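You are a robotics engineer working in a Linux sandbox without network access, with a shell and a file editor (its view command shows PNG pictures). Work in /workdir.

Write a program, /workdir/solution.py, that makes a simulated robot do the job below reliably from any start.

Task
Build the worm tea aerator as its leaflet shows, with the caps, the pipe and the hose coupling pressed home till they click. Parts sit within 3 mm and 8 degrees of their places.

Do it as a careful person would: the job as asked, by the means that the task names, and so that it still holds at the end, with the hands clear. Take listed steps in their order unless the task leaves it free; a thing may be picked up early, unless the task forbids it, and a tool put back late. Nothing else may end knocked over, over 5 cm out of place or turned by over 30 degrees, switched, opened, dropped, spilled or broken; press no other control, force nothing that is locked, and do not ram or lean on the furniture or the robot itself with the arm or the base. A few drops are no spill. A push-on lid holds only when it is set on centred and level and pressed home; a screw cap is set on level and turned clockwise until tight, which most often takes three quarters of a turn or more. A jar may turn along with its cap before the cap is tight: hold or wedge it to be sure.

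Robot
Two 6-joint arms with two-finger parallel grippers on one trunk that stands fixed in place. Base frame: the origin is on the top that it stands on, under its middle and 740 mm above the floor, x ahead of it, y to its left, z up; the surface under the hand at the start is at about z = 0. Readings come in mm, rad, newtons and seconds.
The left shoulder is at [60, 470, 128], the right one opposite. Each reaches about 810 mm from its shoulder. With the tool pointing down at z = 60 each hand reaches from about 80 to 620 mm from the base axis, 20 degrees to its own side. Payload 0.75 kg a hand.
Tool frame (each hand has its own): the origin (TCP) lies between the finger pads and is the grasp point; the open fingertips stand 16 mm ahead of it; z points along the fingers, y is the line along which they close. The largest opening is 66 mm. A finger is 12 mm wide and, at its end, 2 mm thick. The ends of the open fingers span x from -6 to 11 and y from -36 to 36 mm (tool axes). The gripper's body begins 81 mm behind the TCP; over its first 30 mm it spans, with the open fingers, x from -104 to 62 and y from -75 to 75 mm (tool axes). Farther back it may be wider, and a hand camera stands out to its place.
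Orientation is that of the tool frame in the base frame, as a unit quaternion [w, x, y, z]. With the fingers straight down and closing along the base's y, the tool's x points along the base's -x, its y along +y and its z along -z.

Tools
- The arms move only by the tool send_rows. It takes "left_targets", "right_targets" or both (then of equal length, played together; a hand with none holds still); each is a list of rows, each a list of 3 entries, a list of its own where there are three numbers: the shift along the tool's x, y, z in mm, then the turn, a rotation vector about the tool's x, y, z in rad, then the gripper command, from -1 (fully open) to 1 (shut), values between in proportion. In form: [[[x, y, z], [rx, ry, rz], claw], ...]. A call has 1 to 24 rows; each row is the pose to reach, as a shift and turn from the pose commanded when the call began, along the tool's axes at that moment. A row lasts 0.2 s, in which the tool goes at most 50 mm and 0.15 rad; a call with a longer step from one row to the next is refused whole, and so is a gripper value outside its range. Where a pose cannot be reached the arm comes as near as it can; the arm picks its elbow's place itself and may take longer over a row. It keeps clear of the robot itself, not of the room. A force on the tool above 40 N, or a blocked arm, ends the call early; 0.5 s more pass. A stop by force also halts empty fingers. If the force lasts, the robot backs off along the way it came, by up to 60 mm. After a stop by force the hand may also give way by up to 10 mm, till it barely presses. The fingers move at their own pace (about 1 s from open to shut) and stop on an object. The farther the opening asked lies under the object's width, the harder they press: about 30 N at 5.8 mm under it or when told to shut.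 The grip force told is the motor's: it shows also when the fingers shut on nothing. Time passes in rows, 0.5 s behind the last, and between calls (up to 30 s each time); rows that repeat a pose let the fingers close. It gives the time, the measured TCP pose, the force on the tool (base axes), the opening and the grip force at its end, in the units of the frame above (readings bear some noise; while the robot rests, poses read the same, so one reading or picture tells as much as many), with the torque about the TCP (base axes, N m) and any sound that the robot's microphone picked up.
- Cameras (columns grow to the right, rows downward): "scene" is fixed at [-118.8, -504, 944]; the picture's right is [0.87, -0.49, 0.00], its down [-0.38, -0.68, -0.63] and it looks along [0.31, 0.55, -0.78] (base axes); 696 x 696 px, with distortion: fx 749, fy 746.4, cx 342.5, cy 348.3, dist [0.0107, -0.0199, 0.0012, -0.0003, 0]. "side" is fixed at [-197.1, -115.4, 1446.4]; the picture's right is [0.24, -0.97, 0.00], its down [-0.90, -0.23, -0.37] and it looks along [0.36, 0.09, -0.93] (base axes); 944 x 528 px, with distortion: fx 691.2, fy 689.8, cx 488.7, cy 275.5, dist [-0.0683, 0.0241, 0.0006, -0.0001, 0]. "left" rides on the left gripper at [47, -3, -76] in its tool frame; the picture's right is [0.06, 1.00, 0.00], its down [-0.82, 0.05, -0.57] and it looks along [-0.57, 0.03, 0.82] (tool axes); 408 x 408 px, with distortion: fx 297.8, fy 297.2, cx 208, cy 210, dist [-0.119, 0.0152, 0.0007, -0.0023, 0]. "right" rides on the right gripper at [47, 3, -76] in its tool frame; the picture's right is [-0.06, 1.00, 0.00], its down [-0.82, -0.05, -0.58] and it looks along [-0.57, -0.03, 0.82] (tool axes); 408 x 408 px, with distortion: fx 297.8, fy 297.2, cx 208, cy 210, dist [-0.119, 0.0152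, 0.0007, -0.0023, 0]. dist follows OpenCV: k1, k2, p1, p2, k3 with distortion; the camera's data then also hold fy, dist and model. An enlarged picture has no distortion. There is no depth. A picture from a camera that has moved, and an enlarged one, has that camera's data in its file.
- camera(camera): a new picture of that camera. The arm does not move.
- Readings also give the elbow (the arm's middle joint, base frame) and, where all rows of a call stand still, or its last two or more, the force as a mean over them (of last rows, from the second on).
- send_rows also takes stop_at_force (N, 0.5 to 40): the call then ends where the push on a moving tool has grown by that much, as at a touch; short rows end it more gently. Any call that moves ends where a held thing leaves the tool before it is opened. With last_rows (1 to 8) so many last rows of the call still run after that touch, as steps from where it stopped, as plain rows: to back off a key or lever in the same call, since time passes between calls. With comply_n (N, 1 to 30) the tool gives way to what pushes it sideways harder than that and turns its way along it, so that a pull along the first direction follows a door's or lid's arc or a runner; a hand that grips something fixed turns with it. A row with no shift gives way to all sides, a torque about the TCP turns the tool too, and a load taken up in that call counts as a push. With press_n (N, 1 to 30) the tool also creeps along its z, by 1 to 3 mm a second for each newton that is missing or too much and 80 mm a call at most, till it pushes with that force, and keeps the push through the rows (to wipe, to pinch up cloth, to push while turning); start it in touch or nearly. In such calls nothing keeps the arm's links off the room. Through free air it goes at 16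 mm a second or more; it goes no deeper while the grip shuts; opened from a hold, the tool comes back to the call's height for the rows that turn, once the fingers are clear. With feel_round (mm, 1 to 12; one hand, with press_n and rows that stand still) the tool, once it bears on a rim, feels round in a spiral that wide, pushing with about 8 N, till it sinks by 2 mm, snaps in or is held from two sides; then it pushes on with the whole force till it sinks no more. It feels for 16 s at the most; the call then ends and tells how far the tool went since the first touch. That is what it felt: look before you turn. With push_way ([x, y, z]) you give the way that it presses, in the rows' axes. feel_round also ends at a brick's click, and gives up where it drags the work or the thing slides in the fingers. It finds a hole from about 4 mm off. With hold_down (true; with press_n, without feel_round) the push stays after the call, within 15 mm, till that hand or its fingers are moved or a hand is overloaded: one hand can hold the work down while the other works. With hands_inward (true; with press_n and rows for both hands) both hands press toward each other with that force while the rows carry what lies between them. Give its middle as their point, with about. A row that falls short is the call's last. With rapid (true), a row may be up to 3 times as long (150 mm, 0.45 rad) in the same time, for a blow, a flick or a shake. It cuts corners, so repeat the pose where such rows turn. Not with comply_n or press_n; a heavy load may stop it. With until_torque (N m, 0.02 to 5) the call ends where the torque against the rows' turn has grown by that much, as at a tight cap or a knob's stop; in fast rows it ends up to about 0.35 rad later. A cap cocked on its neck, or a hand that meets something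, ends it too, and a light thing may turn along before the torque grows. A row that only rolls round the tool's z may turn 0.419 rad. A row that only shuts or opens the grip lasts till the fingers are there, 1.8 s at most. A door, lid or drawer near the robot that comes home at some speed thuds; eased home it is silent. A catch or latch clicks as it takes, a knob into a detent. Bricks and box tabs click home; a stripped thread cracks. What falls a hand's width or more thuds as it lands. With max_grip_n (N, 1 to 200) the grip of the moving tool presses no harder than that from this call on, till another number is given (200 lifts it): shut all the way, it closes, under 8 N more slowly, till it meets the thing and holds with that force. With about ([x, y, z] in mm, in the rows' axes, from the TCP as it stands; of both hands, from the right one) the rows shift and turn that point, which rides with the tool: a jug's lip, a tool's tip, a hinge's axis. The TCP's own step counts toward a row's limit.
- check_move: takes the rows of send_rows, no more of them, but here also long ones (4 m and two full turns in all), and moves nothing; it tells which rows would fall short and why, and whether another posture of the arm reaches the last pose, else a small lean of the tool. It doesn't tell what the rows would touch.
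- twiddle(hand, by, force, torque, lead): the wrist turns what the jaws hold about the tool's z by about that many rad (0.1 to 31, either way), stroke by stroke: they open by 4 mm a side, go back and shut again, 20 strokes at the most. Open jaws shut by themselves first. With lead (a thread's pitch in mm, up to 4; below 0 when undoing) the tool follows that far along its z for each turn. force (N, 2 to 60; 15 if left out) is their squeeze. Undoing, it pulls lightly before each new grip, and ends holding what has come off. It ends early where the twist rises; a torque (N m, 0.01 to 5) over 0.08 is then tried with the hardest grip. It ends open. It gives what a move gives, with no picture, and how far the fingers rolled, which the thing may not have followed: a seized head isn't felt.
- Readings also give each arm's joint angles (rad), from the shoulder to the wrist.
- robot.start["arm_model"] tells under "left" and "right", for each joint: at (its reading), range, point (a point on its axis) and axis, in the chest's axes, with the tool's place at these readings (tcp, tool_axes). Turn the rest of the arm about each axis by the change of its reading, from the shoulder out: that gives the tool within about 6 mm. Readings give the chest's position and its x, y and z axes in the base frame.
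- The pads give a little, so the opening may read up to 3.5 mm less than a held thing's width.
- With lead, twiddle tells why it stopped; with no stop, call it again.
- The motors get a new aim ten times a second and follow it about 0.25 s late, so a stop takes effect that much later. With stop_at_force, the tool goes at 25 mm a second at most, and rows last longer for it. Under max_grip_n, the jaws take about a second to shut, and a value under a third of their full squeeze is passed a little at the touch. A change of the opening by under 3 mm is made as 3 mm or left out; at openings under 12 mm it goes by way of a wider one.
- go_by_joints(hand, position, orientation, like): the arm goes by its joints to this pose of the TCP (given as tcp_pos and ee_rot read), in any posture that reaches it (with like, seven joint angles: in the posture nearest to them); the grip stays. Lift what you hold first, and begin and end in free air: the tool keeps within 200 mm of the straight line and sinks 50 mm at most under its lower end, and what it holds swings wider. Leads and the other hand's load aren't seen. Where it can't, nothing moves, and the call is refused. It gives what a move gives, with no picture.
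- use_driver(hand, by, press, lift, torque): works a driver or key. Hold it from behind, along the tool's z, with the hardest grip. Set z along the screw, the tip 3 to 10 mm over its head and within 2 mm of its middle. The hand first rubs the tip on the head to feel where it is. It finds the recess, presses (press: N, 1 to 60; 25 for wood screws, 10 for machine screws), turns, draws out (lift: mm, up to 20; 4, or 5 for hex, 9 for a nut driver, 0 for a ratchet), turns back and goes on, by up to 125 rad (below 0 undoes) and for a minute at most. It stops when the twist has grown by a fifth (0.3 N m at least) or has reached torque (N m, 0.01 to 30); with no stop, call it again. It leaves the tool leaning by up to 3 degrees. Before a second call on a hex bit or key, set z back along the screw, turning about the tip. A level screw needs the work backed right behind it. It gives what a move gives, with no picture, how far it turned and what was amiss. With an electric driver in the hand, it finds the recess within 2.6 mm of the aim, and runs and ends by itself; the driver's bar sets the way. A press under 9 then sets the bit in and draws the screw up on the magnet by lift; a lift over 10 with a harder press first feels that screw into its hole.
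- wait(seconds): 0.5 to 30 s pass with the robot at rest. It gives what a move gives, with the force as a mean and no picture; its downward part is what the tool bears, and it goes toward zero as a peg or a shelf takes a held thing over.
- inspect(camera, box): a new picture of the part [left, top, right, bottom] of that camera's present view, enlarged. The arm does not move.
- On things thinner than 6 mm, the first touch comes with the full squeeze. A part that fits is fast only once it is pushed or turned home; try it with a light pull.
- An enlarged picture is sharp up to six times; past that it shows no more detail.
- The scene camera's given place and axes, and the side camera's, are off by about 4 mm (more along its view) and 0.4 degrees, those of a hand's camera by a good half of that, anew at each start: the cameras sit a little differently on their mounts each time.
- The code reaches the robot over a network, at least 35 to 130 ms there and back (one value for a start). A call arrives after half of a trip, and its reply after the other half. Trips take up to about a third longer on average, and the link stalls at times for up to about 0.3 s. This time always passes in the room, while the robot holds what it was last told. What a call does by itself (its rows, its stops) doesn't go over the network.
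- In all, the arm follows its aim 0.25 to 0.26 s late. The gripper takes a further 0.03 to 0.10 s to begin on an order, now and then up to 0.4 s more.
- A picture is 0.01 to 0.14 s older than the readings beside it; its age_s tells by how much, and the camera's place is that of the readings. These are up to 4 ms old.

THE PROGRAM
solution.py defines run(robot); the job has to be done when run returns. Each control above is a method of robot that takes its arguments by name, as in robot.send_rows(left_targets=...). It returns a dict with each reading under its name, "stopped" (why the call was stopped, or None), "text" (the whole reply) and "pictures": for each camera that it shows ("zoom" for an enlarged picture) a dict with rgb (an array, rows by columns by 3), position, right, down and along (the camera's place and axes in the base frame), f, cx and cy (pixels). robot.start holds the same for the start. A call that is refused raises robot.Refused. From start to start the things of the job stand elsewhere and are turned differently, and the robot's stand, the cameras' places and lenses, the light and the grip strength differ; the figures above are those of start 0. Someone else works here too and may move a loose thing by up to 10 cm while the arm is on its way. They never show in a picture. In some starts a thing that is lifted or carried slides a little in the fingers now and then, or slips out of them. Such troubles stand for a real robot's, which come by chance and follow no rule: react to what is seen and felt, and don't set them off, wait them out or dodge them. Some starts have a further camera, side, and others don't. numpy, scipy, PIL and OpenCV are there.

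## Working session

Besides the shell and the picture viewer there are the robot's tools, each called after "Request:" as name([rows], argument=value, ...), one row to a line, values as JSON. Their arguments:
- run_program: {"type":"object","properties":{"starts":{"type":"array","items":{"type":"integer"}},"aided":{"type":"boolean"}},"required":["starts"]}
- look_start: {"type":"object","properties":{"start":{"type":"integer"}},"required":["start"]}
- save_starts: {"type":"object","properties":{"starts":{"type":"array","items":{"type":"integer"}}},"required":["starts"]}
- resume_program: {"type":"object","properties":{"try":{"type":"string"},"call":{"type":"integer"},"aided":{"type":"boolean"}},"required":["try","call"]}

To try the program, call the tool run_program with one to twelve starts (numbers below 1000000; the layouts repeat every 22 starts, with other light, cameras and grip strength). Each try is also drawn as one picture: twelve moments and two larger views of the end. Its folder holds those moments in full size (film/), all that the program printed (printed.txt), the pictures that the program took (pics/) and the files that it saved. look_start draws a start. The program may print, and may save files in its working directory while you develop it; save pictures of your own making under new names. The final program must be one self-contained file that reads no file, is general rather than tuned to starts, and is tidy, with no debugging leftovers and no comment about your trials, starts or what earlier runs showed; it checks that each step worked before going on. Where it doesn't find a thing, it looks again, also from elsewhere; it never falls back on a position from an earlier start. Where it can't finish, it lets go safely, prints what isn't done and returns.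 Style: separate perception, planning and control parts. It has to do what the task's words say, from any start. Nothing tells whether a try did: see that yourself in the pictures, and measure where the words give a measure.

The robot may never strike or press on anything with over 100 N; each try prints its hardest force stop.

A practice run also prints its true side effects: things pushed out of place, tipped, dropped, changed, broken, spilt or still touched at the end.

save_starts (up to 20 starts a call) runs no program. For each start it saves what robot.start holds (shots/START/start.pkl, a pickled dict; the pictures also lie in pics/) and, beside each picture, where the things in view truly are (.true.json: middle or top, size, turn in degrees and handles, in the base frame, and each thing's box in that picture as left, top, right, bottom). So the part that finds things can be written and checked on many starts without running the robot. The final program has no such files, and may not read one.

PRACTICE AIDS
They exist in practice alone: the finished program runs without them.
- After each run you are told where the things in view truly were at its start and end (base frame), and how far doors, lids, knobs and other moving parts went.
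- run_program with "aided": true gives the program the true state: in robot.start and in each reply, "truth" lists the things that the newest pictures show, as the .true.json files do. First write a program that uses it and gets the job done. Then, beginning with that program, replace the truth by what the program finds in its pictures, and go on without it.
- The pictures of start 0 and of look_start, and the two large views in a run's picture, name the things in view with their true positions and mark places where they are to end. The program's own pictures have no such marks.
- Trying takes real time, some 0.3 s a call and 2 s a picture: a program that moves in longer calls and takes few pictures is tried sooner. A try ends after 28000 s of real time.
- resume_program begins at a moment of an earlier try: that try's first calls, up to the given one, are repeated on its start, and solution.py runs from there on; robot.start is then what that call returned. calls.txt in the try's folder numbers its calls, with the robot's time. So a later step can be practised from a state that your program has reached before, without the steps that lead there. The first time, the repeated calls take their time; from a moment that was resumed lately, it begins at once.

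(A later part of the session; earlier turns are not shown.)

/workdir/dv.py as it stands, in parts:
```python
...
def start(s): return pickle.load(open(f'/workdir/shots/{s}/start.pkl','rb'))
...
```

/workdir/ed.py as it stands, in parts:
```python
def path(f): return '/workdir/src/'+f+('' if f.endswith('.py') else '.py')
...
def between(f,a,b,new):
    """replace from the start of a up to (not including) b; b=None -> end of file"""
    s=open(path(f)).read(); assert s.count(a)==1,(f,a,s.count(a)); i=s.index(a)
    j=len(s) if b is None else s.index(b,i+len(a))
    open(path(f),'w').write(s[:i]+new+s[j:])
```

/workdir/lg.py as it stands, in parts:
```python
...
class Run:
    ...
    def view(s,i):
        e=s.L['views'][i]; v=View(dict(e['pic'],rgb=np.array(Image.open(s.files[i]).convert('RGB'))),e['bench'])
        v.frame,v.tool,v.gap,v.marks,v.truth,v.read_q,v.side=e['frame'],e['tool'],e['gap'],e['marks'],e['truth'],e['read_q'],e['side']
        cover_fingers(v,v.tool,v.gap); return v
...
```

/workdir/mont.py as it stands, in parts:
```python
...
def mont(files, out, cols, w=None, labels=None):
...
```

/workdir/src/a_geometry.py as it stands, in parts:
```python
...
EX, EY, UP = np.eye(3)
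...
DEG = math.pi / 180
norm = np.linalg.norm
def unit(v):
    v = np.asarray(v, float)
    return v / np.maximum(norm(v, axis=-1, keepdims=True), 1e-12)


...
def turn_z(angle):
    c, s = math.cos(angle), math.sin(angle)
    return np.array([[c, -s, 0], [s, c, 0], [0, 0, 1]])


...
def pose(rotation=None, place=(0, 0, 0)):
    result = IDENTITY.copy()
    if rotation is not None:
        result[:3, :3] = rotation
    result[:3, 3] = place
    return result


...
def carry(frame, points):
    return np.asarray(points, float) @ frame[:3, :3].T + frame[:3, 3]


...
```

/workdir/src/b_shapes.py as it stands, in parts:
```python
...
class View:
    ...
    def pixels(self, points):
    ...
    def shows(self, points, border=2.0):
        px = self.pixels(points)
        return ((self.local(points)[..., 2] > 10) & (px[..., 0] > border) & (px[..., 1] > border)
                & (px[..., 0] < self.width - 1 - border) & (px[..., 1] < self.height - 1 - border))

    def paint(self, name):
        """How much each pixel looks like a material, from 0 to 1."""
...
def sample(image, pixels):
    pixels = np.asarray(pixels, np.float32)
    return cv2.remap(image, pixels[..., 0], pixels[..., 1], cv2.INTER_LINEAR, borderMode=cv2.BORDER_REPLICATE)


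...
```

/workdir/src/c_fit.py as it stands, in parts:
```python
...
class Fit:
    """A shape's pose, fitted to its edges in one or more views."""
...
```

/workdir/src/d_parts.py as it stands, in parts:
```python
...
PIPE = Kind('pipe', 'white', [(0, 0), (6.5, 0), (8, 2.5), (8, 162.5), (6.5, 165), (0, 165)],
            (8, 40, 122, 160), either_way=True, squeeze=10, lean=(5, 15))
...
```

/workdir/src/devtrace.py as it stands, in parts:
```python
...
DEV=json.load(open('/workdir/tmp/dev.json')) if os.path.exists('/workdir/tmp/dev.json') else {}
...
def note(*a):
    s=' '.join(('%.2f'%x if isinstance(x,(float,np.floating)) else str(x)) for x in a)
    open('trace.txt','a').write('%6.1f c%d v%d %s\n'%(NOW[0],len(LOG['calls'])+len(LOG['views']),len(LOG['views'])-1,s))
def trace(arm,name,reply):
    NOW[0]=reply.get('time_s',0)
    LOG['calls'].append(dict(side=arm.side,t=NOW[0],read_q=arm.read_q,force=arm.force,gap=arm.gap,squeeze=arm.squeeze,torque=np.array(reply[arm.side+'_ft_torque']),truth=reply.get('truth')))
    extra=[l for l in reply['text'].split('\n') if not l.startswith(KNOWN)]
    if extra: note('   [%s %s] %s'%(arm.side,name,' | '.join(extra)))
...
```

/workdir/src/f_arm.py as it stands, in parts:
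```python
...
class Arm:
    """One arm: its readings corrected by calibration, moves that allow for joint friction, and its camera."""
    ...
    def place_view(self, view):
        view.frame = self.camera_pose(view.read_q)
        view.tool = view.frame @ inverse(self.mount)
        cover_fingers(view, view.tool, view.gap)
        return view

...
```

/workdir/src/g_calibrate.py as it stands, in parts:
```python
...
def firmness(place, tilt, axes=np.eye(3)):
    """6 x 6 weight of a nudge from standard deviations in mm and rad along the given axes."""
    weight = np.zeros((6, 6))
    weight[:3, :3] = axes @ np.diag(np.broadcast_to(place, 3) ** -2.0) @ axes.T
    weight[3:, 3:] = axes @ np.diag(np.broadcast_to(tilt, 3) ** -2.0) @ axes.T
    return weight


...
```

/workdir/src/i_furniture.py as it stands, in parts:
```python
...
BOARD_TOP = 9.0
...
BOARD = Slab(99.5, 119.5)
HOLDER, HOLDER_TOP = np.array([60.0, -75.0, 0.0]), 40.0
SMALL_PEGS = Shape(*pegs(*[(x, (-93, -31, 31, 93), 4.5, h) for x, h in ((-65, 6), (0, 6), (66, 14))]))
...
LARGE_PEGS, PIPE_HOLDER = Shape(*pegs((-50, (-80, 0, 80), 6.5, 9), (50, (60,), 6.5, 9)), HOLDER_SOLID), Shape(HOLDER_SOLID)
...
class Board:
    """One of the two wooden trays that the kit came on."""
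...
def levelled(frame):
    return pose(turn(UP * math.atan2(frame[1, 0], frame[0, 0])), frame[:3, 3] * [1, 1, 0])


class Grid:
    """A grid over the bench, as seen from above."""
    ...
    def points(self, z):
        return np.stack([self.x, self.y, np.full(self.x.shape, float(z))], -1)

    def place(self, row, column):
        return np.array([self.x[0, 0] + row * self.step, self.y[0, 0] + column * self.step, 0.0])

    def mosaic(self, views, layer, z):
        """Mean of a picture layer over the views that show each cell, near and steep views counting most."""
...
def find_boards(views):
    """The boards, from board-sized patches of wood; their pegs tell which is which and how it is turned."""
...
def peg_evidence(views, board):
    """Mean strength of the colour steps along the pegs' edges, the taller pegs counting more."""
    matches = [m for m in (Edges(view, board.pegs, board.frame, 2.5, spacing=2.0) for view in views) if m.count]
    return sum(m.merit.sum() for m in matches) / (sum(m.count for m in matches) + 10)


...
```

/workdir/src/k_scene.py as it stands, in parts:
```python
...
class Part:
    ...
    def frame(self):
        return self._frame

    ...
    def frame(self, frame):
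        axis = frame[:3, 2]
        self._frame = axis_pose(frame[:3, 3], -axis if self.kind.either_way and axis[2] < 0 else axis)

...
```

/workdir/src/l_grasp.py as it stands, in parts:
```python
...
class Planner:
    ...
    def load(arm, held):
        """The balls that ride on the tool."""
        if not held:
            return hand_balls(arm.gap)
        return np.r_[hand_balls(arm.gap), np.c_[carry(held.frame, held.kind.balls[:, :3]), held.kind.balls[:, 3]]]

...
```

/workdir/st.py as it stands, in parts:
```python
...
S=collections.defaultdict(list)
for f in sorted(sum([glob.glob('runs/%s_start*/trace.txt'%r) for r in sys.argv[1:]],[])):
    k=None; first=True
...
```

```bash
cd /workdir && cat lg.py && sed -n 15,42p src/l_grasp.py && cat src/devtrace.py && ls runs/016_start31 | head -20
```

```text
"""lg.py run v1 v2 ... : overlays of logged fits"""
from meas import *
import n_job as J
from n_job import *
KN={st[0].kind.name:st[0].kind for st in STEPS}
class Run:
    def __init__(s,name):
        s.dir=glob.glob('/workdir/runs/'+name)[0]; s.L=pickle.load(open(s.dir+'/log.pkl','rb'))
        s.files=[f for f in sorted(glob.glob(s.dir+'/pics/*.png'),key=lambda f:int(os.path.basename(f).split('_')[0])) if not os.path.basename(f).startswith('000_')]
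    def view(s,i):
        e=s.L['views'][i]; v=View(dict(e['pic'],rgb=np.array(Image.open(s.files[i]).convert('RGB'))),e['bench'])
        v.frame,v.tool,v.gap,v.marks,v.truth,v.read_q,v.side=e['frame'],e['tool'],e['gap'],e['marks'],e['truth'],e['read_q'],e['side']
        cover_fingers(v,v.tool,v.gap); return v
    def shape(s,m):
        if m[0]=='base':
            return Shape(*m[4]) if isinstance(m[4],list) else base_shape([])
        return KN[m[0].replace('held ','')].shape
    def overlay(s,i,up=1):
        v=s.view(i); im=cv2.resize(v.rgb,None,fx=up,fy=up,interpolation=cv2.INTER_CUBIC)
        for m in v.marks: draw(v,s.shape(m),m[1],im,up)
        return im,'%d '%i+' '.join('%s %.2f'%(m[0][:4],m[2]) for m in v.marks)[:50]
if __name__=='__main__':
    R=None; out=[]
    for a in sys.argv[1:]:
        if 'start' in a: R=Run(a)
        elif a[0]=='r': out.append((R.view(int(a[1:])).rgb,a))
        else: out.append(R.overlay(int(a)))
    mont([o[0] for o in out],'tmp/m.png',min(len(out),4),408 if len(out)<5 else 360,[o[1] for o in out])
# Ways to vary a grip: its extra cost, how deep and how high it takes the part, and the room that the open fingers leave.
GRIP_VARIANTS = ((0, 3, 0, 13), (0.1, 9, 0, 13), (0.5, 9, 1.5, 13), (0.9, 9, 0, 8), (1.3, 9, 3, 13), (1.5, 9, 1.5, 8))


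def grip(kind, lean, depth, rise=0.0):
    """Tool pose in the part's frame: leaning against its axis, with the axis `depth` ahead of the TCP."""
    axes, pad = tool_axes(0, lean), np.array([PAD_MIDDLE, 0, depth])
    tips = ((FINGERTIPS - pad) @ axes.T)[:, 2]
    height = np.clip(kind.grip_best, kind.grip_low + 1.5 - min(tips.min(), 0), kind.half - 1.5 - max(tips.max(), 0))
    return pose(axes, UP * (height + rise * np.sign(math.cos(lean))) - axes @ pad)


def lean_of(hold):
    return math.atan2(hold[0, 2], -hold[2, 2])


def lift_of(kind, frame):
    """The first move after the grip: the pipe is drawn out of its holder, all else goes straight up."""
    standing = kind is PIPE and abs(frame[2, 2]) > 0.9
    return frame[:3, 2] * np.sign(frame[2, 2]) * (LIFT + 20) if standing else UP * LIFT


def padded_hand(gap):
    """The hand's balls, with some room to spare around its body."""
    balls = hand_balls(gap)
    balls[:, 3] += np.clip(-balls[:, 2] / 25, 0, 3)
    return balls

import pickle,time,numpy as np
np.set_printoptions(precision=2,suppress=True,linewidth=170)
LOG=dict(views=[],moves=[],calls=[],notes=[]); NOW=[0.0]; T0=time.time()
import json,os
DEV=json.load(open('/workdir/tmp/dev.json')) if os.path.exists('/workdir/tmp/dev.json') else {}
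KNOWN=('stops so far','left_','right_','time_s','chest','left joints','right joints')
def note(*a):
    s=' '.join(('%.2f'%x if isinstance(x,(float,np.floating)) else str(x)) for x in a)
    open('trace.txt','a').write('%6.1f c%d v%d %s\n'%(NOW[0],len(LOG['calls'])+len(LOG['views']),len(LOG['views'])-1,s))
def trace(arm,name,reply):
    NOW[0]=reply.get('time_s',0)
    LOG['calls'].append(dict(side=arm.side,t=NOW[0],read_q=arm.read_q,force=arm.force,gap=arm.gap,squeeze=arm.squeeze,torque=np.array(reply[arm.side+'_ft_torque']),truth=reply.get('truth')))
    extra=[l for l in reply['text'].split('\n') if not l.startswith(KNOWN)]
    if extra: note('   [%s %s] %s'%(arm.side,name,' | '.join(extra)))
def trace_move(arm,start,last,going,free):
    LOG['moves'].append(dict(side=arm.side,t=NOW[0],start=start,goal=last,q=arm.q,going=going,free=free,trim=arm.lag_trim.copy(),lags=arm.lags(last)))
def trace_view(view,reply):
    pic={k:v for k,v in list(reply['pictures'].values())[0].items() if k!='rgb'}
    view.index=len(LOG['views'])
    LOG['views'].append(dict(side=view.arm.side,pic=pic,bench=view.bench_colour,read_q=view.read_q,gap=view.gap,frame=view.frame,tool=view.tool,truth=reply.get('truth'),marks=[],t=NOW[0]))
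def mark(view,name,frame,*rest):
    if hasattr(view,'index') and LOG['views']: LOG['views'][view.index]['marks'].append((name,frame,*[[(x,y,p,pr) for (x,y,pr),p in zip(r.solids,r.paints)] if hasattr(r,'solids') else r for r in rest]))
def dump(**k):
    pickle.dump(dict(LOG,**k),open('log.pkl','wb'))
import cProfile,pstats
PROF=cProfile.Profile(time.process_time) if DEV.get('profile') else None
import traceback
MINE=dict(DEV,**DEV.get(os.getcwd().split('start')[-1],{}))
def note_trouble(e):
    note('TROUBLE',type(e).__name__,e)
    if not any(c.__name__=='Trouble' for c in type(e).__mro__): note('CRASH',traceback.format_exc())
def dev_start(job):
    """faults: [what, kind, nth, value]; drop = open the fingers part way through the carry, base = false belief, weak = no push"""
    if PROF: PROF.enable()
    H,F,G=job.hands,[list(f) for f in MINE.get('faults',[])],job.hands.take.__func__.__globals__
    def due(what):
        for f in F:
            if f[0]==what and H.held and H.held.kind.name==f[1] and sum(s.kind is H.held.kind for s in job.scene.built)==f[2]:
                F.remove(f); note('FAULT',f); return f
    travel,press=H.travel,H.press
    def travel2(tool):
        f=due('base')
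        if f: job.scene.base=G['nudged'](job.scene.base,np.array(f[3],float)); tool=G['shifted'](tool,np.array(f[3][:3],float))
        f=due('drop')
        if f:
            arm=H.arm; way=[arm.q]+H.planner.way(arm,tool,H.held); L=np.r_[0,np.cumsum([G['sweep'](arm,a,b) for a,b in zip(way,way[1:])])]
            q=np.array([np.interp(f[3]*L[-1],L,c) for c in np.array(way).T])
            arm.follow([w for w,l in zip(way[1:],L[1:]) if l<f[3]*L[-1]]+[q]); claw=arm.claw; note('FAULT drop at',arm.tool[:3,3])
            arm.set_gap(H.held.kind.width+12); arm.send([arm.commanded]*3); arm.claw=claw; arm.send([arm.commanded]); arm.commanded=arm.read_tool if 0 else arm.commanded
            raise G['Slip']('injected')
        travel(tool)
    H.travel=travel2
    H.press=lambda tool,point: False if due('weak') else press(tool,point)
def dev_end(job):
    if PROF: PROF.disable(); PROF.dump_stats('prof.out')
    note('END cpu %.0f real %.0f'%(time.process_time(),time.time()-T0))
    dump(arms={a.side: (a.errors, a.mount_error, a.told_mount) for a in job.arms})
calls.txt
film
film.png
log.pkl
pics
printed.txt
solution.py
trace.txt
```

```bash
cd /workdir && cat src/f_arm.py
```

```text
from e_gripper import *  # DEV
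from devtrace import *  # DEV

# ======================================================================================
# Control: one arm
# ======================================================================================

WRIST_FLEX = 0.5 * DEG                                          # for each N m
STIFFNESS = np.array([60.0, 240.0, 310.0, 15.0, 100.0, 15.0])    # of the joints' servos, N m a radian


def claw_for(gap):
    return float(np.clip(1 - 2 * gap / WIDE_OPEN, -1, 1))


class Trouble(Exception):
    """A step did not go as planned; the scene has to be looked at anew."""


class Bump(Trouble):
    """The hand has met something."""


class Slip(Trouble):
    """The part has left the fingers."""


class NoWay(Trouble):
    """There is no clear way to a pose."""


class Missing(Trouble):
    """A part is not at the place where it was."""

    def __init__(self, kind, place):
        super().__init__(f'the {kind.name} is not where it was')
        self.kind, self.place = kind, place


class Unseen(Trouble):
    """A search of the whole bench has not found a part."""


class Lost(Trouble):
    """The base is not where it was."""


class Arm:
    """One arm: its readings corrected by calibration, moves that allow for joint friction, and its camera."""

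    def __init__(self, robot, side):
        self.robot, self.side = robot, side
        self.kinematics = Kinematics(robot.start['arm_model'][side], np.array(robot.start['chest position']))
        self.errors = np.zeros(9)            # joint zero offsets, then the flex of shoulder, elbow and wrist
        self.told_mounts, self.greys = [], []
        self.mount_error, self.mount_score = np.eye(4), 0.6
        self.lag_trim = np.zeros((2, 6))
        self.claw = -1.0
        self.take(robot.start)
        self.commanded = self.read_tool
        self.spare_view = View(robot.start['pictures'][side])
        self.note_mount(self.spare_view)
        self.heard = ''

    # ---- state

    def take(self, reply):
        w, x, y, z = reply[self.side + '_ee_rot']
        self.read_tool = pose(Rotation.from_quat([x, y, z, w]).as_matrix(), reply[self.side + '_tcp_pos'])
        self.joint_readings = [float(angle) for angle in reply[self.side + '_joint angles']]
        self.read_q = self.angles_of(self.read_tool, self.kinematics.from_readings(self.joint_readings))
        self.gap = reply[self.side + '_finger_gap']
        self.squeeze = abs(reply[self.side + '_gripper_force'])
        self.force = np.array(reply[self.side + '_wrist_force'])

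    def angles_of(self, tool, q):
        """Joint angles near q that give this tool pose."""
        scale = np.array([1, 1, 1, 100, 100, 100])
        for _ in range(2):
            now, points, axes = self.kinematics.chain(q)
            slopes = np.c_[np.cross(axes, now[:3, 3] - points), axes].T * scale[:, None]
            q = q + np.linalg.solve(slopes.T @ slopes + 100 * np.eye(6), slopes.T @ (difference(tool, now) * scale))
        return q

    def loads(self, q):
        """Gravity's torque on each joint in N m, from rough link masses."""
        tool, points, axes = self.kinematics.chain(q)
        centres = np.array([points[1] + 0.7 * (points[2] - points[1]), points[2] + 0.4 * (points[3] - points[2]),
                            points[2] + 0.85 * (points[3] - points[2]), *carry(tool, [(0, 0, -155), (-22, 0, -100)])])
        weights = np.triu(np.ones((6, 5)), -1) * [0.8, 0.8, 0.32, 0.4, 0.6] * 9.81e-3
        return (np.cross(axes, weights @ centres - points * weights.sum(1, keepdims=True)) @ -UP)

    def correction(self, q, errors=None):
        """True joint angles less read ones."""
        errors = self.errors if errors is None else errors
        flex = np.r_[0, errors[6:8], np.full(3, WRIST_FLEX + errors[8])]
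        return errors[:6] + flex * self.loads(q)

    @property
    def q(self):
        return self.read_q + self.correction(self.read_q)

    @property
    def tool(self):
        return self.kinematics.tool(self.q)

    def holds(self, width):
        return abs(self.gap - width + 1) < 3.2 and self.squeeze > 3

    # ---- camera

    def note_mount(self, view):
        self.told_mounts.append(difference(inverse(self.read_tool) @ view.told, np.eye(4)))
        self.told_mount = nudged(np.eye(4), np.median(self.told_mounts, axis=0))

    @property
    def mount(self):
        return self.mount_error @ self.told_mount

    def camera_pose(self, read_q, errors=None):
        return self.kinematics.tool(read_q + self.correction(read_q, errors)) @ self.mount

    def look(self, at=None):
        """A picture from the hand; with `at`, enlarged to hold these points."""
        box = None if at is None else self.zoom_box(at)
        if box is None:
            reply = self.robot.camera(camera=self.side)
            picture = reply['pictures'][self.side]
            if len(self.greys) < 8:
                self.greys.append(usual_grey(picture['rgb']))
        else:
            reply = self.robot.inspect(camera=self.side, box=box)
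            picture = reply['pictures']['zoom']
        view = View(picture, np.median(self.greys, axis=0))
        if len(self.told_mounts) < 25:
            self.note_mount(view)
        view.arm, view.gap = self, self.gap
        view.read_q = self.angles_of(view.told @ inverse(self.told_mount), self.read_q)
        self.place_view(view)
        trace_view(view, reply)  # DEV
        return view

    def place_view(self, view):
        view.frame = self.camera_pose(view.read_q)
        view.tool = view.frame @ inverse(self.mount)
        cover_fingers(view, view.tool, view.gap)
        return view

    def lens(self, tool=None):
        """The camera as it would stand with the tool at this pose."""
        self.spare_view.frame = (self.tool if tool is None else tool) @ self.mount
        return self.spare_view

    def zoom_box(self, points):
        lens = self.lens()
        px = np.clip(lens.pixels(points), 0, [lens.width, lens.height])
        size = max(np.ptp(px, axis=0).max() + 16, lens.width / 6)
        if size > 0.85 * min(lens.width, lens.height):
            return None
        corner = np.clip((px.min(0) + px.max(0) - size) / 2, 0, [lens.width - size, lens.height - size])
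        return [int(c) for c in (*corner, *(corner + size))]

    # ---- motion

    def lags(self, q):
        """How far the command leads each joint while it moves up (first row) or down."""
        load = self.loads(q)
        both = np.array([[0.12, 0.12, -0.07, 0.13, 0.12, 0.2], [-0.12, -0.22, -0.85, -0.15, -0.25, -0.2]])
        both[:, 1] += -0.12 * load[1] + np.array([0.065, -0.065]) * abs(load[1])
        both[:, 2] += np.array([-0.03, -0.12]) * (load[2] - 4.7)
        both[:, 3] -= 0.35 * load[3]
        return both * DEG + self.lag_trim

    def aim(self, q, going):
        """The pose to command for the true joint angles q; `going` is each joint's direction, from -1 to 1."""
        up, down = self.lags(q)
        return self.kinematics.tool(q - self.correction(q) + (up + down) / 2 + going * (up - down) / 2)

    def call(self, name, **arguments):
        try:
            reply = getattr(self.robot, name)(**arguments)
        except self.robot.Refused as refusal:
            raise Trouble(f'{name} refused: {refusal}')
        self.take(reply)
        self.heard += reply['text']
        trace(self, name, reply)  # DEV
        if 'out of reach' in reply['text']:
            self.commanded = self.read_tool
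            raise Bump('the arm fell short')
        if reply['stopped']:
            self.commanded = self.read_tool
            raise (Bump if 'force' in reply['stopped'] or 'block' in reply['stopped'] else Slip)(reply['stopped'])
        return reply

    def targets(self, aims, claw):
        """Commanded poses as the robot's rows."""
        moves = [inverse(self.commanded) @ aim for aim in aims]
        return {self.side + '_targets': [[move[:3, 3].tolist(), turn_vector(move).tolist(), claw] for move in moves]}

    def clears_body(self, postures, gap):
        """Ask the robot whether it would let the hand reach these postures, and a little more, so near its own body."""
        over = self.kinematics.raised(postures[0], 120)
        aims = [self.aim(q, np.zeros(6)) for q in (*np.linspace(self.q, over, 10)[1:], *postures)]
        inward = [unit((self.kinematics.shoulder - aim[:3, 3]) * [1, 1, 0]) for aim in aims]
        try:
            reply = self.robot.check_move(**self.targets([shifted(aim, 3 * way) for aim, way in zip(aims, inward)], claw_for(gap)))
        except self.robot.Refused:
            return False
        note('   check_move', reply['text'][:110])  # DEV
        short = re.search(r'short: row ([\d, ]+)', reply['text'])
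        return not short or int(short[1].split(',')[-1]) <= len(aims) - len(postures)

    def send(self, aims):
        """Play commanded poses as rows, adding rows where a step would be too long."""
        rows, last = [], self.commanded
        for aim in aims:
            step = difference(aim, last)
            count = int(max(norm(step[:3]) / 48, norm(step[3:]) / 0.145)) + 1
            rows += [nudged(last, step * (k + 1) / count) for k in range(count)]
            last = aim
        while rows:
            count = len(rows) if len(rows) <= 24 else min(24, len(rows) - 6)
            self.call('send_rows', **self.targets(rows[:count], self.claw))
            self.commanded, rows = rows[count - 1], rows[count:]
            LOG['calls'][-1]['commanded'] = self.commanded  # DEV

    def pin(self):
        """Command the present pose outright, so that rows count from a known pose again."""
        goal = self.aim(self.q, np.zeros(6))
        x, y, z, w = Rotation.from_matrix(goal[:3, :3]).as_quat().tolist()
        self.call('go_by_joints', hand=self.side, position=goal[:3, 3].tolist(), orientation=[w, x, y, z],
                  like=self.joint_readings)
        self.commanded = goal

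    def rise(self, height):
        """Straight up from wherever a stop has left the hand."""
        self.send([shifted(self.commanded, UP * min(h, height)) for h in np.arange(8, height + 24, 8)])
        self.pin()

    def feel_down(self):
        """Straight down until the hand or its load touches something."""
        aims = [shifted(self.commanded, -UP * depth) for depth in np.linspace(0, self.tool[2, 3], 24)]
        with contextlib.suppress(Bump):
            self.call('send_rows', **self.targets(aims, self.claw), stop_at_force=8)
        self.commanded = self.read_tool

    def follow(self, path, pace=30.0, pause=0, free=True):
        """Pass through true joint angles at `pace` mm a row, then ease the motors into their dead band.

        In `free` air, what each joint then lacks is its lag in this posture, and is allowed for from then on."""
        aims, start, last, going = [], self.q, self.q, np.zeros(6)
        for q in path:
            step = difference(self.kinematics.tool(q), self.kinematics.tool(last))
            count = int(max(norm(step[:3]), np.abs(q - last).max() * 330, norm(step[3:]) * 280) / pace) + 1
            going = np.clip(going + (q - last) / (0.04 * DEG), -1, 1)
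            aims += [self.aim(last + (q - last) * min((k + 1) / count, 1), going) for k in range(count + pause)]
            last = q
        self.send(aims + aims[-1:] * (3 - pause) + [self.aim(last, going * 0.3)])
        trace_move(self, start, last, going, free)  # DEV
        if free:
            lack = np.clip(last - self.q, -0.5 * DEG, 0.5 * DEG)
            self.lag_trim += 0.4 * lack * np.array([going > 0.9, going < -0.9])
            self.lag_trim = np.clip(self.lag_trim, -0.8 * DEG, 0.8 * DEG)

    def straight(self, tool, spacing=12.0):
        """Joint angles along the straight way to a tool pose."""
        start = self.tool
        step = difference(tool, start)
        count = int(max(norm(step[:3]), 150 * norm(step[3:])) / spacing) + 1
        path = [self.q]
        for k in range(count):
            q = self.kinematics.posture(nudged(start, step * (k + 1) / count), margin=0.02, spare=1.0, bent=0.1)
            if q is None or np.abs(q - path[-1]).max() > 1.0:
                raise Trouble('the straight way leaves the reach')
            path.append(q)
        return path[1:]

    def line(self, tool, pace=13.0, free=True):
        self.follow(self.straight(tool, min(pace * 0.95, 12.0)), pace, free=free)

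    def settle(self, tool, point, tolerance, pace=13.0):
        """Bring a point that rides on the tool to its place: within `tolerance` sideways, thrice that in height."""
        for _ in range(5):
            miss = (carry(self.tool, point) - carry(tool, point)) / [1, 1, 3]
            if norm(miss) < tolerance and norm(difference(self.tool, tool)[3:]) < 0.015:
                return
            self.line(tool, pace)

    def yielding(self, q, point, force):
        """How far the joints give way when the tool's point pushes with a force."""
        tool, points, axes = self.kinematics.chain(q)
        return np.cross(axes, carry(tool, point) - points) @ force / 1000 / STIFFNESS

    def push(self, q, point, forces):
        """Press with one force after another, a row each, at the posture q."""
        self.send([self.aim(q + self.yielding(q, point, force), np.zeros(6)) for force in forces])

    def set_gap(self, gap):
        self.claw = claw_for(gap)
        self.send([self.commanded])
```

```bash
cd /workdir && cat > tmp/b1.py <<'E'
import sys; sys.path.insert(0,'/workdir')
from lg import *
import i_furniture as I
out=[]
for name in sys.argv[1:]:
    R=Run(name)
    # survey views: those before first 'take'
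    n=int([l for l in open(R.dir+'/trace.txt') if ' survey ' in l][0].split()[2][1:])+1
    views=[R.view(i) for i in range(n) if R.L['views'][i]['pic']['f']<320]
    grid=Grid()
    wood=grid.mosaic(views,lambda v:v.paint('wood'),BOARD_TOP)[0]
    rgb=np.stack([grid.mosaic(views,lambda v:v.tone[...,k].copy(),BOARD_TOP)[0] for k in range(3)],-1).clip(0,255).astype(np.uint8)
    B=find_boards(views)
    im=np.ascontiguousarray(rgb)
    for b in B:
        c=carry(b.frame,[(x*99.5,y*119.5,0) for x,y in((1,1),(1,-1),(-1,-1),(-1,1))])
        px=np.c_[(c[:,1]+680)/2,(c[:,0]-40)/2].astype(np.int32)
        cv2.polylines(im,[px],True,(255,0,0) if b.pegs is LARGE_PEGS else (0,0,255),1)
        print(name,b.frame[:3,3].round(),b.pegs is LARGE_PEGS, carry(b.frame,HOLDER).round())
    out+= [im[::-1,::-1].copy(),np.repeat((wood*255).astype(np.uint8)[::-1,::-1,None],3,2)]
mont(out,'tmp/m.png',2,680)
E
python3 tmp/b1.py 016_start31 016_start35
```

```text
016_start31 [377. 246.   0.] False [437. 171.   0.]
016_start31 [ 385. -322.    0.] True [ 449. -394.    0.]
016_start35 [366. 290.   0.] False [428. 217.   0.]
016_start35 [ 365. -288.    0.] True [ 421. -366.    0.]
```

View /workdir/tmp/m.png

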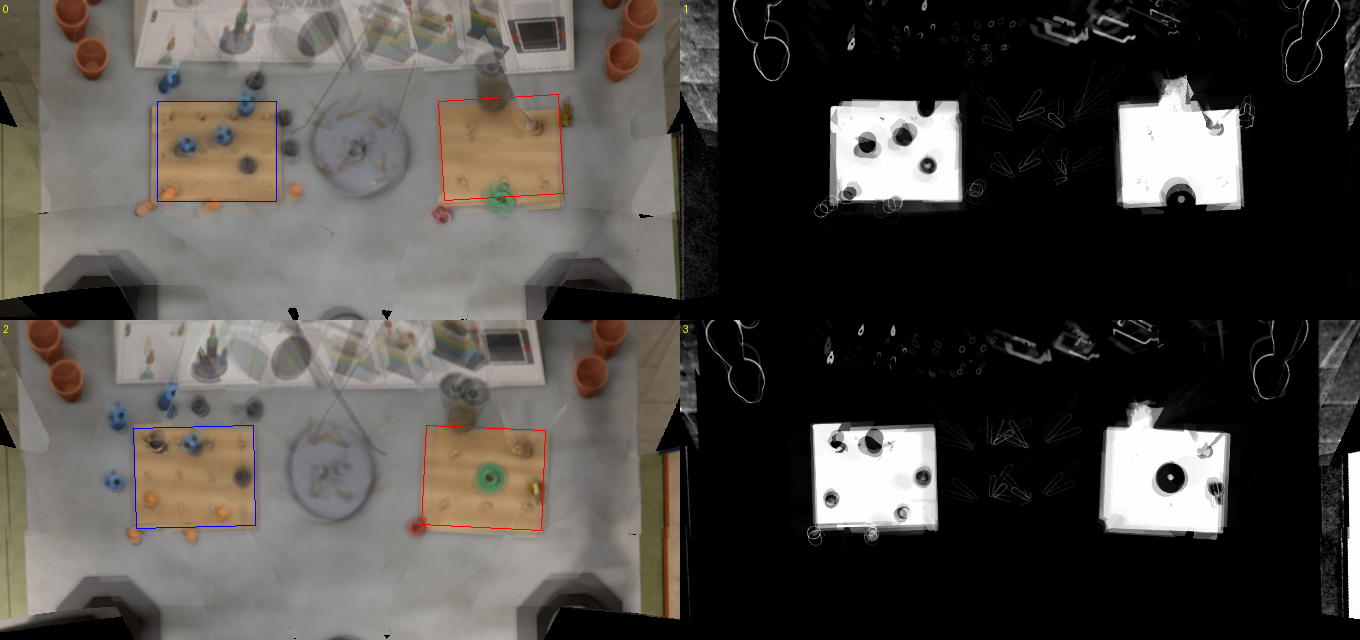

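```bash
cd /workdir && grep -n "pipe" runs/016_start31/trace.txt | cut -c1-260 | head -20; echo; grep -n "pipe" runs/016_start35/trace.txt | cut -c1-200 | head -12; python3 - <<'E'
import json,glob
for s in (9,13):
    t=json.load(open(glob.glob(f'/workdir/shots/{s}/pics/*scene*.true.json')[0]))
    t=t if isinstance(t,list) else t.get('things',t)
    for x in t:
        if 'pipe' in str(x).lower() or 'basket' in str(x).lower(): print(s,x)
E
```

```text
313: 840.6 c442 v119 TROUBLE Unseen no pipe is to be seen
337:1013.9 c508 v142 take pipe [ 23.56 579.65  10.17] [-1.   -0.01  0.  ] NO PLAN staging
340:1041.8 c516 v144 TROUBLE Missing the pipe is not where it was
367:1248.6 c590 v170 TROUBLE Unseen no pipe is to be seen
391:1513.7 c676 v193 TROUBLE Unseen no pipe is to be seen

4:  99.5 c62 v25    pipe 0.30 121 [-1.64  0.04 -0.02 -0.12  0.08  0.  ]
5:  99.5 c62 v25 survey basket(479,-262,45;12;1.1) collar(263,-170,17;27;1.3) gasket(361,197,15;2;1.5) gasket(496,169,6;3;1.3) stone(420,292,32;1;1.4) gasket(503,279,6;4;1.3) cap(246,301,9;1;1.4) cap(
6:  99.5 c62 v25 take pipe [ 419.94 -383.03   91.48] [0. 0. 1.] right lean 20.00 cost 0.95 
10: 129.2 c68 v28 TROUBLE Trouble the pipe has moved
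11: 129.2 c68 v28 take pipe [ 422.6  -382.95   91.42] [0.   0.01 1.  ] right lean 20.00 cost 1.08 
14: 137.4 c72 v30 TROUBLE Missing the pipe is not where it was
15: 143.7 c74 v31    pipe 0.33 103 [ 0.08  1.29  0.04 -1.02 -0.16 -0.  ]
17: 149.6 c76 v32    pipe 0.48 102 [-0.49 -0.4  -0.04 -0.24 -1.57 -0.  ]
19: 160.1 c79 v33    pipe 0.50 93 [ 3.68  0.51  0.03 -0.02  0.55 -0.  ]
21: 167.8 c82 v34    pipe 0.00 0 [0. 0. 0. 0. 0. 0.]
23: 172.8 c84 v35    pipe 0.00 0 [0. 0. 0. 0. 0. 0.]
25: 182.2 c87 v36    pipe 0.00 0 [0. 0. 0. 0. 0. 0.]
9 {'name': 'mesh basket', 'centre': [482.0, -308.0, 46.0], 'size': [56.0, 56.0, 80.0], 'yaw': -58.0, 'tilt': 15, 'foot_top_z': [-3.0, 94.0], 'box': [112, 220, 167, 281]}
9 {'name': 'basket lid', 'centre': [279.0, -316.0, 19.0], 'size': [57.0, 57.0, 20.0], 'yaw': -11.0, 'tilt': 0, 'foot_top_z': [9.0, 29.0], 'box': [255, 234, 279, 251]}
9 {'name': 'air pipe', 'centre': [425.0, -395.0, 92.0], 'size': [16.0, 16.0, 165.0], 'yaw': -90.0, 'tilt': 0, 'foot_top_z': [9.0, 174.0], 'box': [147, 145, 171, 222]}
13 {'name': 'mesh basket', 'centre': [484.0, -263.0, 45.0], 'size': [56.0, 56.0, 80.0], 'yaw': -25.0, 'tilt': 12, 'foot_top_z': [-2.0, 91.0], 'box': [417, 239, 429, 269]}
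13 {'name': 'basket lid', 'centre': [360.0, -316.0, 19.0], 'size': [57.0, 57.0, 20.0], 'yaw': -10.0, 'tilt': 0, 'foot_top_z': [9.0, 29.0], 'box': [470, 256, 503, 280]}
13 {'name': 'air pipe', 'centre': [410.0, -383.0, 92.0], 'size': [16.0, 16.0, 165.0], 'yaw': -94.0, 'tilt': 0, 'foot_top_z': [9.0, 174.0], 'box': [475, 161, 492, 231]}
```

```bash
cd /workdir && cat ed.py && sed -n 1,80p src/a_geometry.py
```

```text
def path(f): return '/workdir/src/'+f+('' if f.endswith('.py') else '.py')
def sub(f,a,b,n=1):
    s=open(path(f)).read(); assert s.count(a)>=1,(f,a)
    assert n==0 or s.count(a)==n,(f,a,s.count(a))
    open(path(f),'w').write(s.replace(a,b))
def between(f,a,b,new):
    """replace from the start of a up to (not including) b; b=None -> end of file"""
    s=open(path(f)).read(); assert s.count(a)==1,(f,a,s.count(a)); i=s.index(a)
    j=len(s) if b is None else s.index(b,i+len(a))
    open(path(f),'w').write(s[:i]+new+s[j:])
import contextlib
import copy
import itertools
import math
import re

import cv2
import numpy as np
from scipy.spatial.transform import Rotation

# ======================================================================================
# Geometry: millimetres and radians; a pose is a 4 x 4 matrix
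# ======================================================================================

EX, EY, UP = np.eye(3)
IDENTITY = np.eye(4)
DEG = math.pi / 180
norm = np.linalg.norm


def unit(v):
    v = np.asarray(v, float)
    return v / np.maximum(norm(v, axis=-1, keepdims=True), 1e-12)


def turn(vector):
    """Rotation matrix of a rotation vector."""
    return cv2.Rodrigues(np.asarray(vector, float))[0]


def turn_x(angle):
    c, s = math.cos(angle), math.sin(angle)
    return np.array([[1, 0, 0], [0, c, -s], [0, s, c]])


def turn_y(angle):
    c, s = math.cos(angle), math.sin(angle)
    return np.array([[c, 0, s], [0, 1, 0], [-s, 0, c]])


def turn_z(angle):
    c, s = math.cos(angle), math.sin(angle)
    return np.array([[c, -s, 0], [s, c, 0], [0, 0, 1]])


def turn_vector(matrix):
    return Rotation.from_matrix(matrix[:3, :3]).as_rotvec()


def pose(rotation=None, place=(0, 0, 0)):
    result = IDENTITY.copy()
    if rotation is not None:
        result[:3, :3] = rotation
    result[:3, 3] = place
    return result


def inverse(frame):
    return pose(frame[:3, :3].T, -frame[:3, :3].T @ frame[:3, 3])


def carry(frame, points):
    return np.asarray(points, float) @ frame[:3, :3].T + frame[:3, 3]


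def shifted(frame, shift):
    return pose(frame[:3, :3], frame[:3, 3] + shift)


def nudged(frame, step):
    """The frame shifted by step[:3] and turned about its origin by step[3:], in outer axes."""
    return pose(turn(step[3:]) @ frame[:3, :3], frame[:3, 3] + step[:3])


def difference(frame, start):
    """The step that nudges start into frame."""
    return np.r_[frame[:3, 3] - start[:3, 3], turn_vector(frame[:3, :3] @ start[:3, :3].T)]


def swing(a, b):
```

```bash
cd /workdir && python3 - <<'E'
from ed import *
between('i_furniture','def find_boards(views):','def peg_evidence', '''def board_guesses(views):
    """Up to two poses at which a board covers wood and has none around it."""
    grid = Grid(step=3.0)
    wood = grid.mosaic(views, lambda view: view.paint('wood'), BOARD_TOP)[0].astype(np.float32)
    around = Grid(3.0, (-180, 181), (-180, 181)).points(0)
    headings, matches = np.arange(0, 180, 2) * DEG, []
    for heading in headings:
        beyond = (np.abs(around @ turn_z(heading)) - BOARD.half)[..., :2].max(-1)
        inside, rim = beyond < 0, (beyond >= 0) & (beyond < 24)
        matches.append(cv2.filter2D(wood, -1, inside / inside.sum() - rim / rim.sum(), borderType=cv2.BORDER_CONSTANT))
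    matches = np.array(matches)
    for _ in range(2):
        index, row, column = np.unravel_index(np.argmax(matches), matches.shape)
        note('   board', matches.max())  # DEV
        if matches.max() > 0.4:
            yield pose(turn_z(headings[index]), grid.place(row, column))
        matches[:, norm(grid.points(0) - grid.place(row, column), axis=-1) < 190] = 0


def find_boards(views):
    """The boards; their pegs tell which is which and how it is turned."""
    boards = []
    for guess in board_guesses(views):
        near = sorted(views, key=lambda view: (not view.shows(guess[:3, 3]), norm(view.eye - guess[:3, 3])))[:5]
        frame = levelled(Fit(near, BOARD, guess, (8, 6, 4, 2.5, 2), (guess, firmness([6, 6, 1], [0.003, 0.003, 0.05]))).frame)
        options = [Board(frame @ pose(turn_z(half)), pegs) for half in (0, math.pi) for pegs in (SMALL_PEGS, LARGE_PEGS)]
        boards.append(max(options, key=lambda board: peg_evidence(near, board)))
    return boards


''')
E
cat > tmp/b2.py <<'E'
import sys; sys.path.insert(0,'/workdir')
from lg import *
import i_furniture as I, time
I.note=lambda *a: print(*a,end=' ')
def survey(name):
    R=Run(name)
    n=int([l for l in open(R.dir+'/trace.txt') if ' survey ' in l][0].split()[2][1:])+1
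    arms={}
    import pickle
    st=pickle.load(open('/workdir/shots/%d/start.pkl'%(int(name.split('start')[1])%22),'rb'))
    views=[]
    for i in range(n):
        e=R.L['views'][i]
        if e['pic']['f']<320 or e['pic'].get('dist') is not None:
            v=R.view(i); s=e['side']
            if s not in arms:
                class Rb: start=st
                a=arms[s]=Arm(Rb,s); a.errors,a.mount_error,a.told_mount=R.L['arms'][s]
            v.arm=arms[s]; views.append(arms[s].place_view(v))
    return R,views,arms
def truth(name,what):
    import json
    for f in glob.glob('/workdir/shots/%d/pics/*.true.json'%(int(name.split('start')[1])%22)):
        t=json.load(open(f)); t=t if isinstance(t,list) else t.get('things',t)
        for x in t:
            if what in x['name']: return np.array(x['centre'])
if __name__=='__main__':
  for name in sys.argv[1:]:
    R,views,arms=survey(name); t=time.time()
    B=find_boards(views); print(name,len(views),'%.1fs'%(time.time()-t))
    for b in B:
        ev=[peg_evidence(views,Board(b.frame@pose(turn_z(h)),p)) for h in (0,math.pi) for p in (b.pegs,SMALL_PEGS if b.pegs is LARGE_PEGS else LARGE_PEGS)]
        print('   ',b.frame[:2,3].round(),b.pegs is LARGE_PEGS,np.round(ev,2),(carry(b.frame,HOLDER)-truth(name,'pipe'))[:2].round(1) if b.pegs is LARGE_PEGS else '')
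E
python3 tmp/b2.py $(ls runs | grep '^016_')
```

```text
   board 0.8556104    board 0.83283865 016_start0 16 0.8s
    [310. 341.] False [0.16 0.08 0.15 0.08] 
    [ 308. -194.] True [0.17 0.08 0.08 0.07] [1.2 2.4]
   board 0.83624244    board 0.808481 016_start14 16 0.7s
    [ 373. -200.] True [0.17 0.07 0.09 0.07] [7.4 3.8]
    [370. 343.] False [0.2  0.07 0.17 0.1 ] 
   board 0.8453849    board 0.831107 016_start2 16 0.7s
    [316. 240.] False [0.18 0.07 0.16 0.05] 
    [ 326. -314.] True [0.15 0.08 0.07 0.08] [3.5 0.7]
   board 0.8630206    board 0.8420747 016_start23 16 0.7s
    [ 353. -258.] True [0.17 0.06 0.08 0.06] [-4.4 -0.4]
    [361. 290.] False [0.2  0.06 0.18 0.05] 
   board 0.86904085    board 0.83019894 016_start26 16 0.7s
    [264. 291.] False [0.19 0.08 0.17 0.06] 
    [ 268. -271.] True [0.16 0.07 0.09 0.06] [-1.5  3.1]
   board 0.90517265    board 0.85699916 016_start27 16 0.7s
    [ 314. -339.] True [0.16 0.05 0.07 0.05] [10.1  3.9]
    [317. 243.] False [0.18 0.09 0.16 0.06] 
   board 0.8679574    board 0.85334224 016_start28 16 0.7s
    [ 320. -335.] True [0.17 0.08 0.07 0.07] [8.3 4.1]
    [315. 243.] False [0.17 0.08 0.15 0.05] 
   board 0.8714722    board 0.83751357 016_start29 16 0.7s
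    [317. 242.] False [0.18 0.07 0.15 0.05] 
    [ 324. -318.] True [0.17 0.07 0.08 0.07] [10.1  2.6]
   board 0.8363164    board 0.83462644 016_start31 16 0.7s
    [361. 241.] False [0.18 0.08 0.16 0.1 ] 
    [ 364. -318.] True [0.19 0.07 0.07 0.07] [-0.8  2.8]
   board 0.88862544    board 0.8785695 016_start33 16 0.7s
    [ 370. -321.] True [0.16 0.05 0.07 0.05] [-1.4 -6.4]
    [369. 234.] False [0.18 0.06 0.15 0.05] 
   board 0.87018806    board 0.85684824 016_start34 16 0.8s
    [367. 238.] False [0.16 0.08 0.14 0.06] 
    [ 367. -321.] True [0.18 0.07 0.09 0.07] [ 1.3 -1.3]
   board 0.8410215    board 0.8228889 016_start35 16 0.7s
    [361. 291.] False [0.2  0.06 0.17 0.06] 
    [ 351. -302.] True [0.15 0.06 0.06 0.05] [-4.9  1.6]
```

```bash
cd /workdir && cat > tmp/b3.py <<'E'
import sys; sys.path.insert(0,'/workdir'); sys.path.insert(0,'/workdir/tmp')
from b2 import *
I.note=lambda *a:0
def standing_pipes(views, places):
    total, count = 0.0, 8.0
    for view in views:
        side = np.cross(UP, unit((places - view.eye) * [1, 1, 0]))
        for z in np.arange(45, 165, 14):
            weakest = 1.0
            for out in (side, -side):
                px = [view.pixels(places + UP * z + out * radius)[None] for radius in (PIPE.radius - 2, PIPE.radius + 2)]
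                inner, outer = (sample(view.tone, p)[0] for p in px)
                contrast = norm(inner - outer, axis=-1) / (inner.mean(-1) + 40)
                weakest = weakest * np.sqrt(contrast / (contrast + 0.08)) * sample(view.paint('grey'), px[0])[0] ** 0.5
            shown = view.shows(places + UP * z) * (sample(view.covered, px[0])[0] < 0.5)
            total, count = total + shown * weakest, count + shown
    return total / count
for name in sys.argv[1:]:
    R,views,arms=survey(name); t=time.time()
    B=[b for b in find_boards(views) if b.pegs is LARGE_PEGS][0]
    frame = pose(None, carry(B.frame, HOLDER + UP * (BOARD_TOP + PIPE.half)))
    fit = Fit(views, PIPE.shape, frame, (6, 4, 3, 2), (frame, firmness([4, 4, 1], 0.03)),[(B.pegs,B.frame)])
    t=time.time()
    g=Grid(2.0,(frame[0,3]-120,frame[0,3]+120),(frame[1,3]-120,frame[1,3]+120)); P=g.points(0).reshape(-1,3)
    ev=standing_pipes(views,P); k=np.argmax(ev); far=norm(P-P[k],axis=1)>12
    print(name,'fit %.2f %.2f %d'%(fit.score,fit.even_score,fit.count),(fit.frame-frame)[:2,3].round(1),'| search',(P[k]-fit.frame[:3,3])[:2].round(1),'%.2f next %.2f  %.1fs'%(ev[k],ev[far].max(),time.time()-t))
E
python3 tmp/b3.py $(ls runs | grep '^016_')
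```

```text
016_start0 fit 0.67 0.71 180 [ 0.3 -0.1] | search [-0.3  0.1] 0.40 next 0.36  0.7s
016_start14 fit 0.73 0.73 264 [-0.2  0.1] | search [ 0.2 -0.1] 0.47 next 0.38  0.7s
016_start2 fit 0.80 0.79 328 [ 0.  -0.1] | search [106.  -89.9] 0.46 next 0.45  0.7s
016_start23 fit 0.78 0.79 178 [ 0.3 -0.1] | search [-0.3  0.1] 0.42 next 0.36  0.7s
016_start26 fit 0.67 0.66 337 [0.8 0.8] | search [-0.8  1.2] 0.48 next 0.43  0.7s
016_start27 fit 0.77 0.75 285 [-0.3 -1.3] | search [118.3 -64.7] 0.44 next 0.41  0.7s
016_start28 fit 0.78 0.77 279 [ 0.4 -0.3] | search [-0.4  0.3] 0.49 next 0.44  0.7s
016_start29 fit 0.78 0.77 307 [ 0.6 -0.2] | search [-0.6  0.2] 0.47 next 0.43  0.7s
016_start31 fit 0.86 0.86 169 [-0.3  0.7] | search [102.3 -76.7] 0.45 next 0.41  0.7s
016_start33 fit 0.79 0.78 162 [0.1 0.7] | search [3.9 1.3] 0.39 next 0.38  0.7s
016_start34 fit 0.80 0.81 176 [ 0.2 -0.2] | search [117.8 -73.8] 0.45 next 0.41  0.7s
016_start35 fit 0.69 0.69 167 [ 0.2 -0.2] | search [105.8 106.2] 0.38 next 0.36  0.7s
```

```bash
cd /workdir && python3 lg.py 016_start35 r26 r27 r28 r29 r30 r31 r32 r33; sed -n 5,22p runs/016_start35/trace.txt | cut -c1-200
```

```text
  99.5 c62 v25 survey basket(479,-262,45;12;1.1) collar(263,-170,17;27;1.3) gasket(361,197,15;2;1.5) gasket(496,169,6;3;1.3) stone(420,292,32;1;1.4) gasket(503,279,6;4;1.3) cap(246,301,9;1;1.4) cap(28
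  99.5 c62 v25 take pipe [ 419.94 -383.03   91.48] [0. 0. 1.] right lean 20.00 cost 0.95 
 116.1 c64 v26    follow 0.40 0.42 90 [1.89 2.52 0.54]
 122.3 c66 v27    follow 0.47 0.48 89 [ 2.67  0.08 -0.07]
 129.2 c68 v28    follow 0.28 0.28 119 [-0.86 -0.79  0.87]
 129.2 c68 v28 TROUBLE Trouble the pipe has moved
 129.2 c68 v28 take pipe [ 422.6  -382.95   91.42] [0.   0.01 1.  ] right lean 20.00 cost 1.08 
 132.2 c70 v29    follow 0.28 0.29 91 [ 1.73 -0.06  0.43]
 137.4 c72 v30    follow 0.44 0.43 93 [-2.29  0.15  0.37]
 137.4 c72 v30 TROUBLE Missing the pipe is not where it was
 143.7 c74 v31    pipe 0.33 103 [ 0.08  1.29  0.04 -1.02 -0.16 -0.  ]
 143.7 c74 v31    searched []
 149.6 c76 v32    pipe 0.48 102 [-0.49 -0.4  -0.04 -0.24 -1.57 -0.  ]
 149.6 c76 v32    searched []
 160.1 c79 v33    pipe 0.50 93 [ 3.68  0.51  0.03 -0.02  0.55 -0.  ]
 160.1 c79 v33    searched []
 167.8 c82 v34    pipe 0.00 0 [0. 0. 0. 0. 0. 0.]
 167.8 c82 v34    searched []
```

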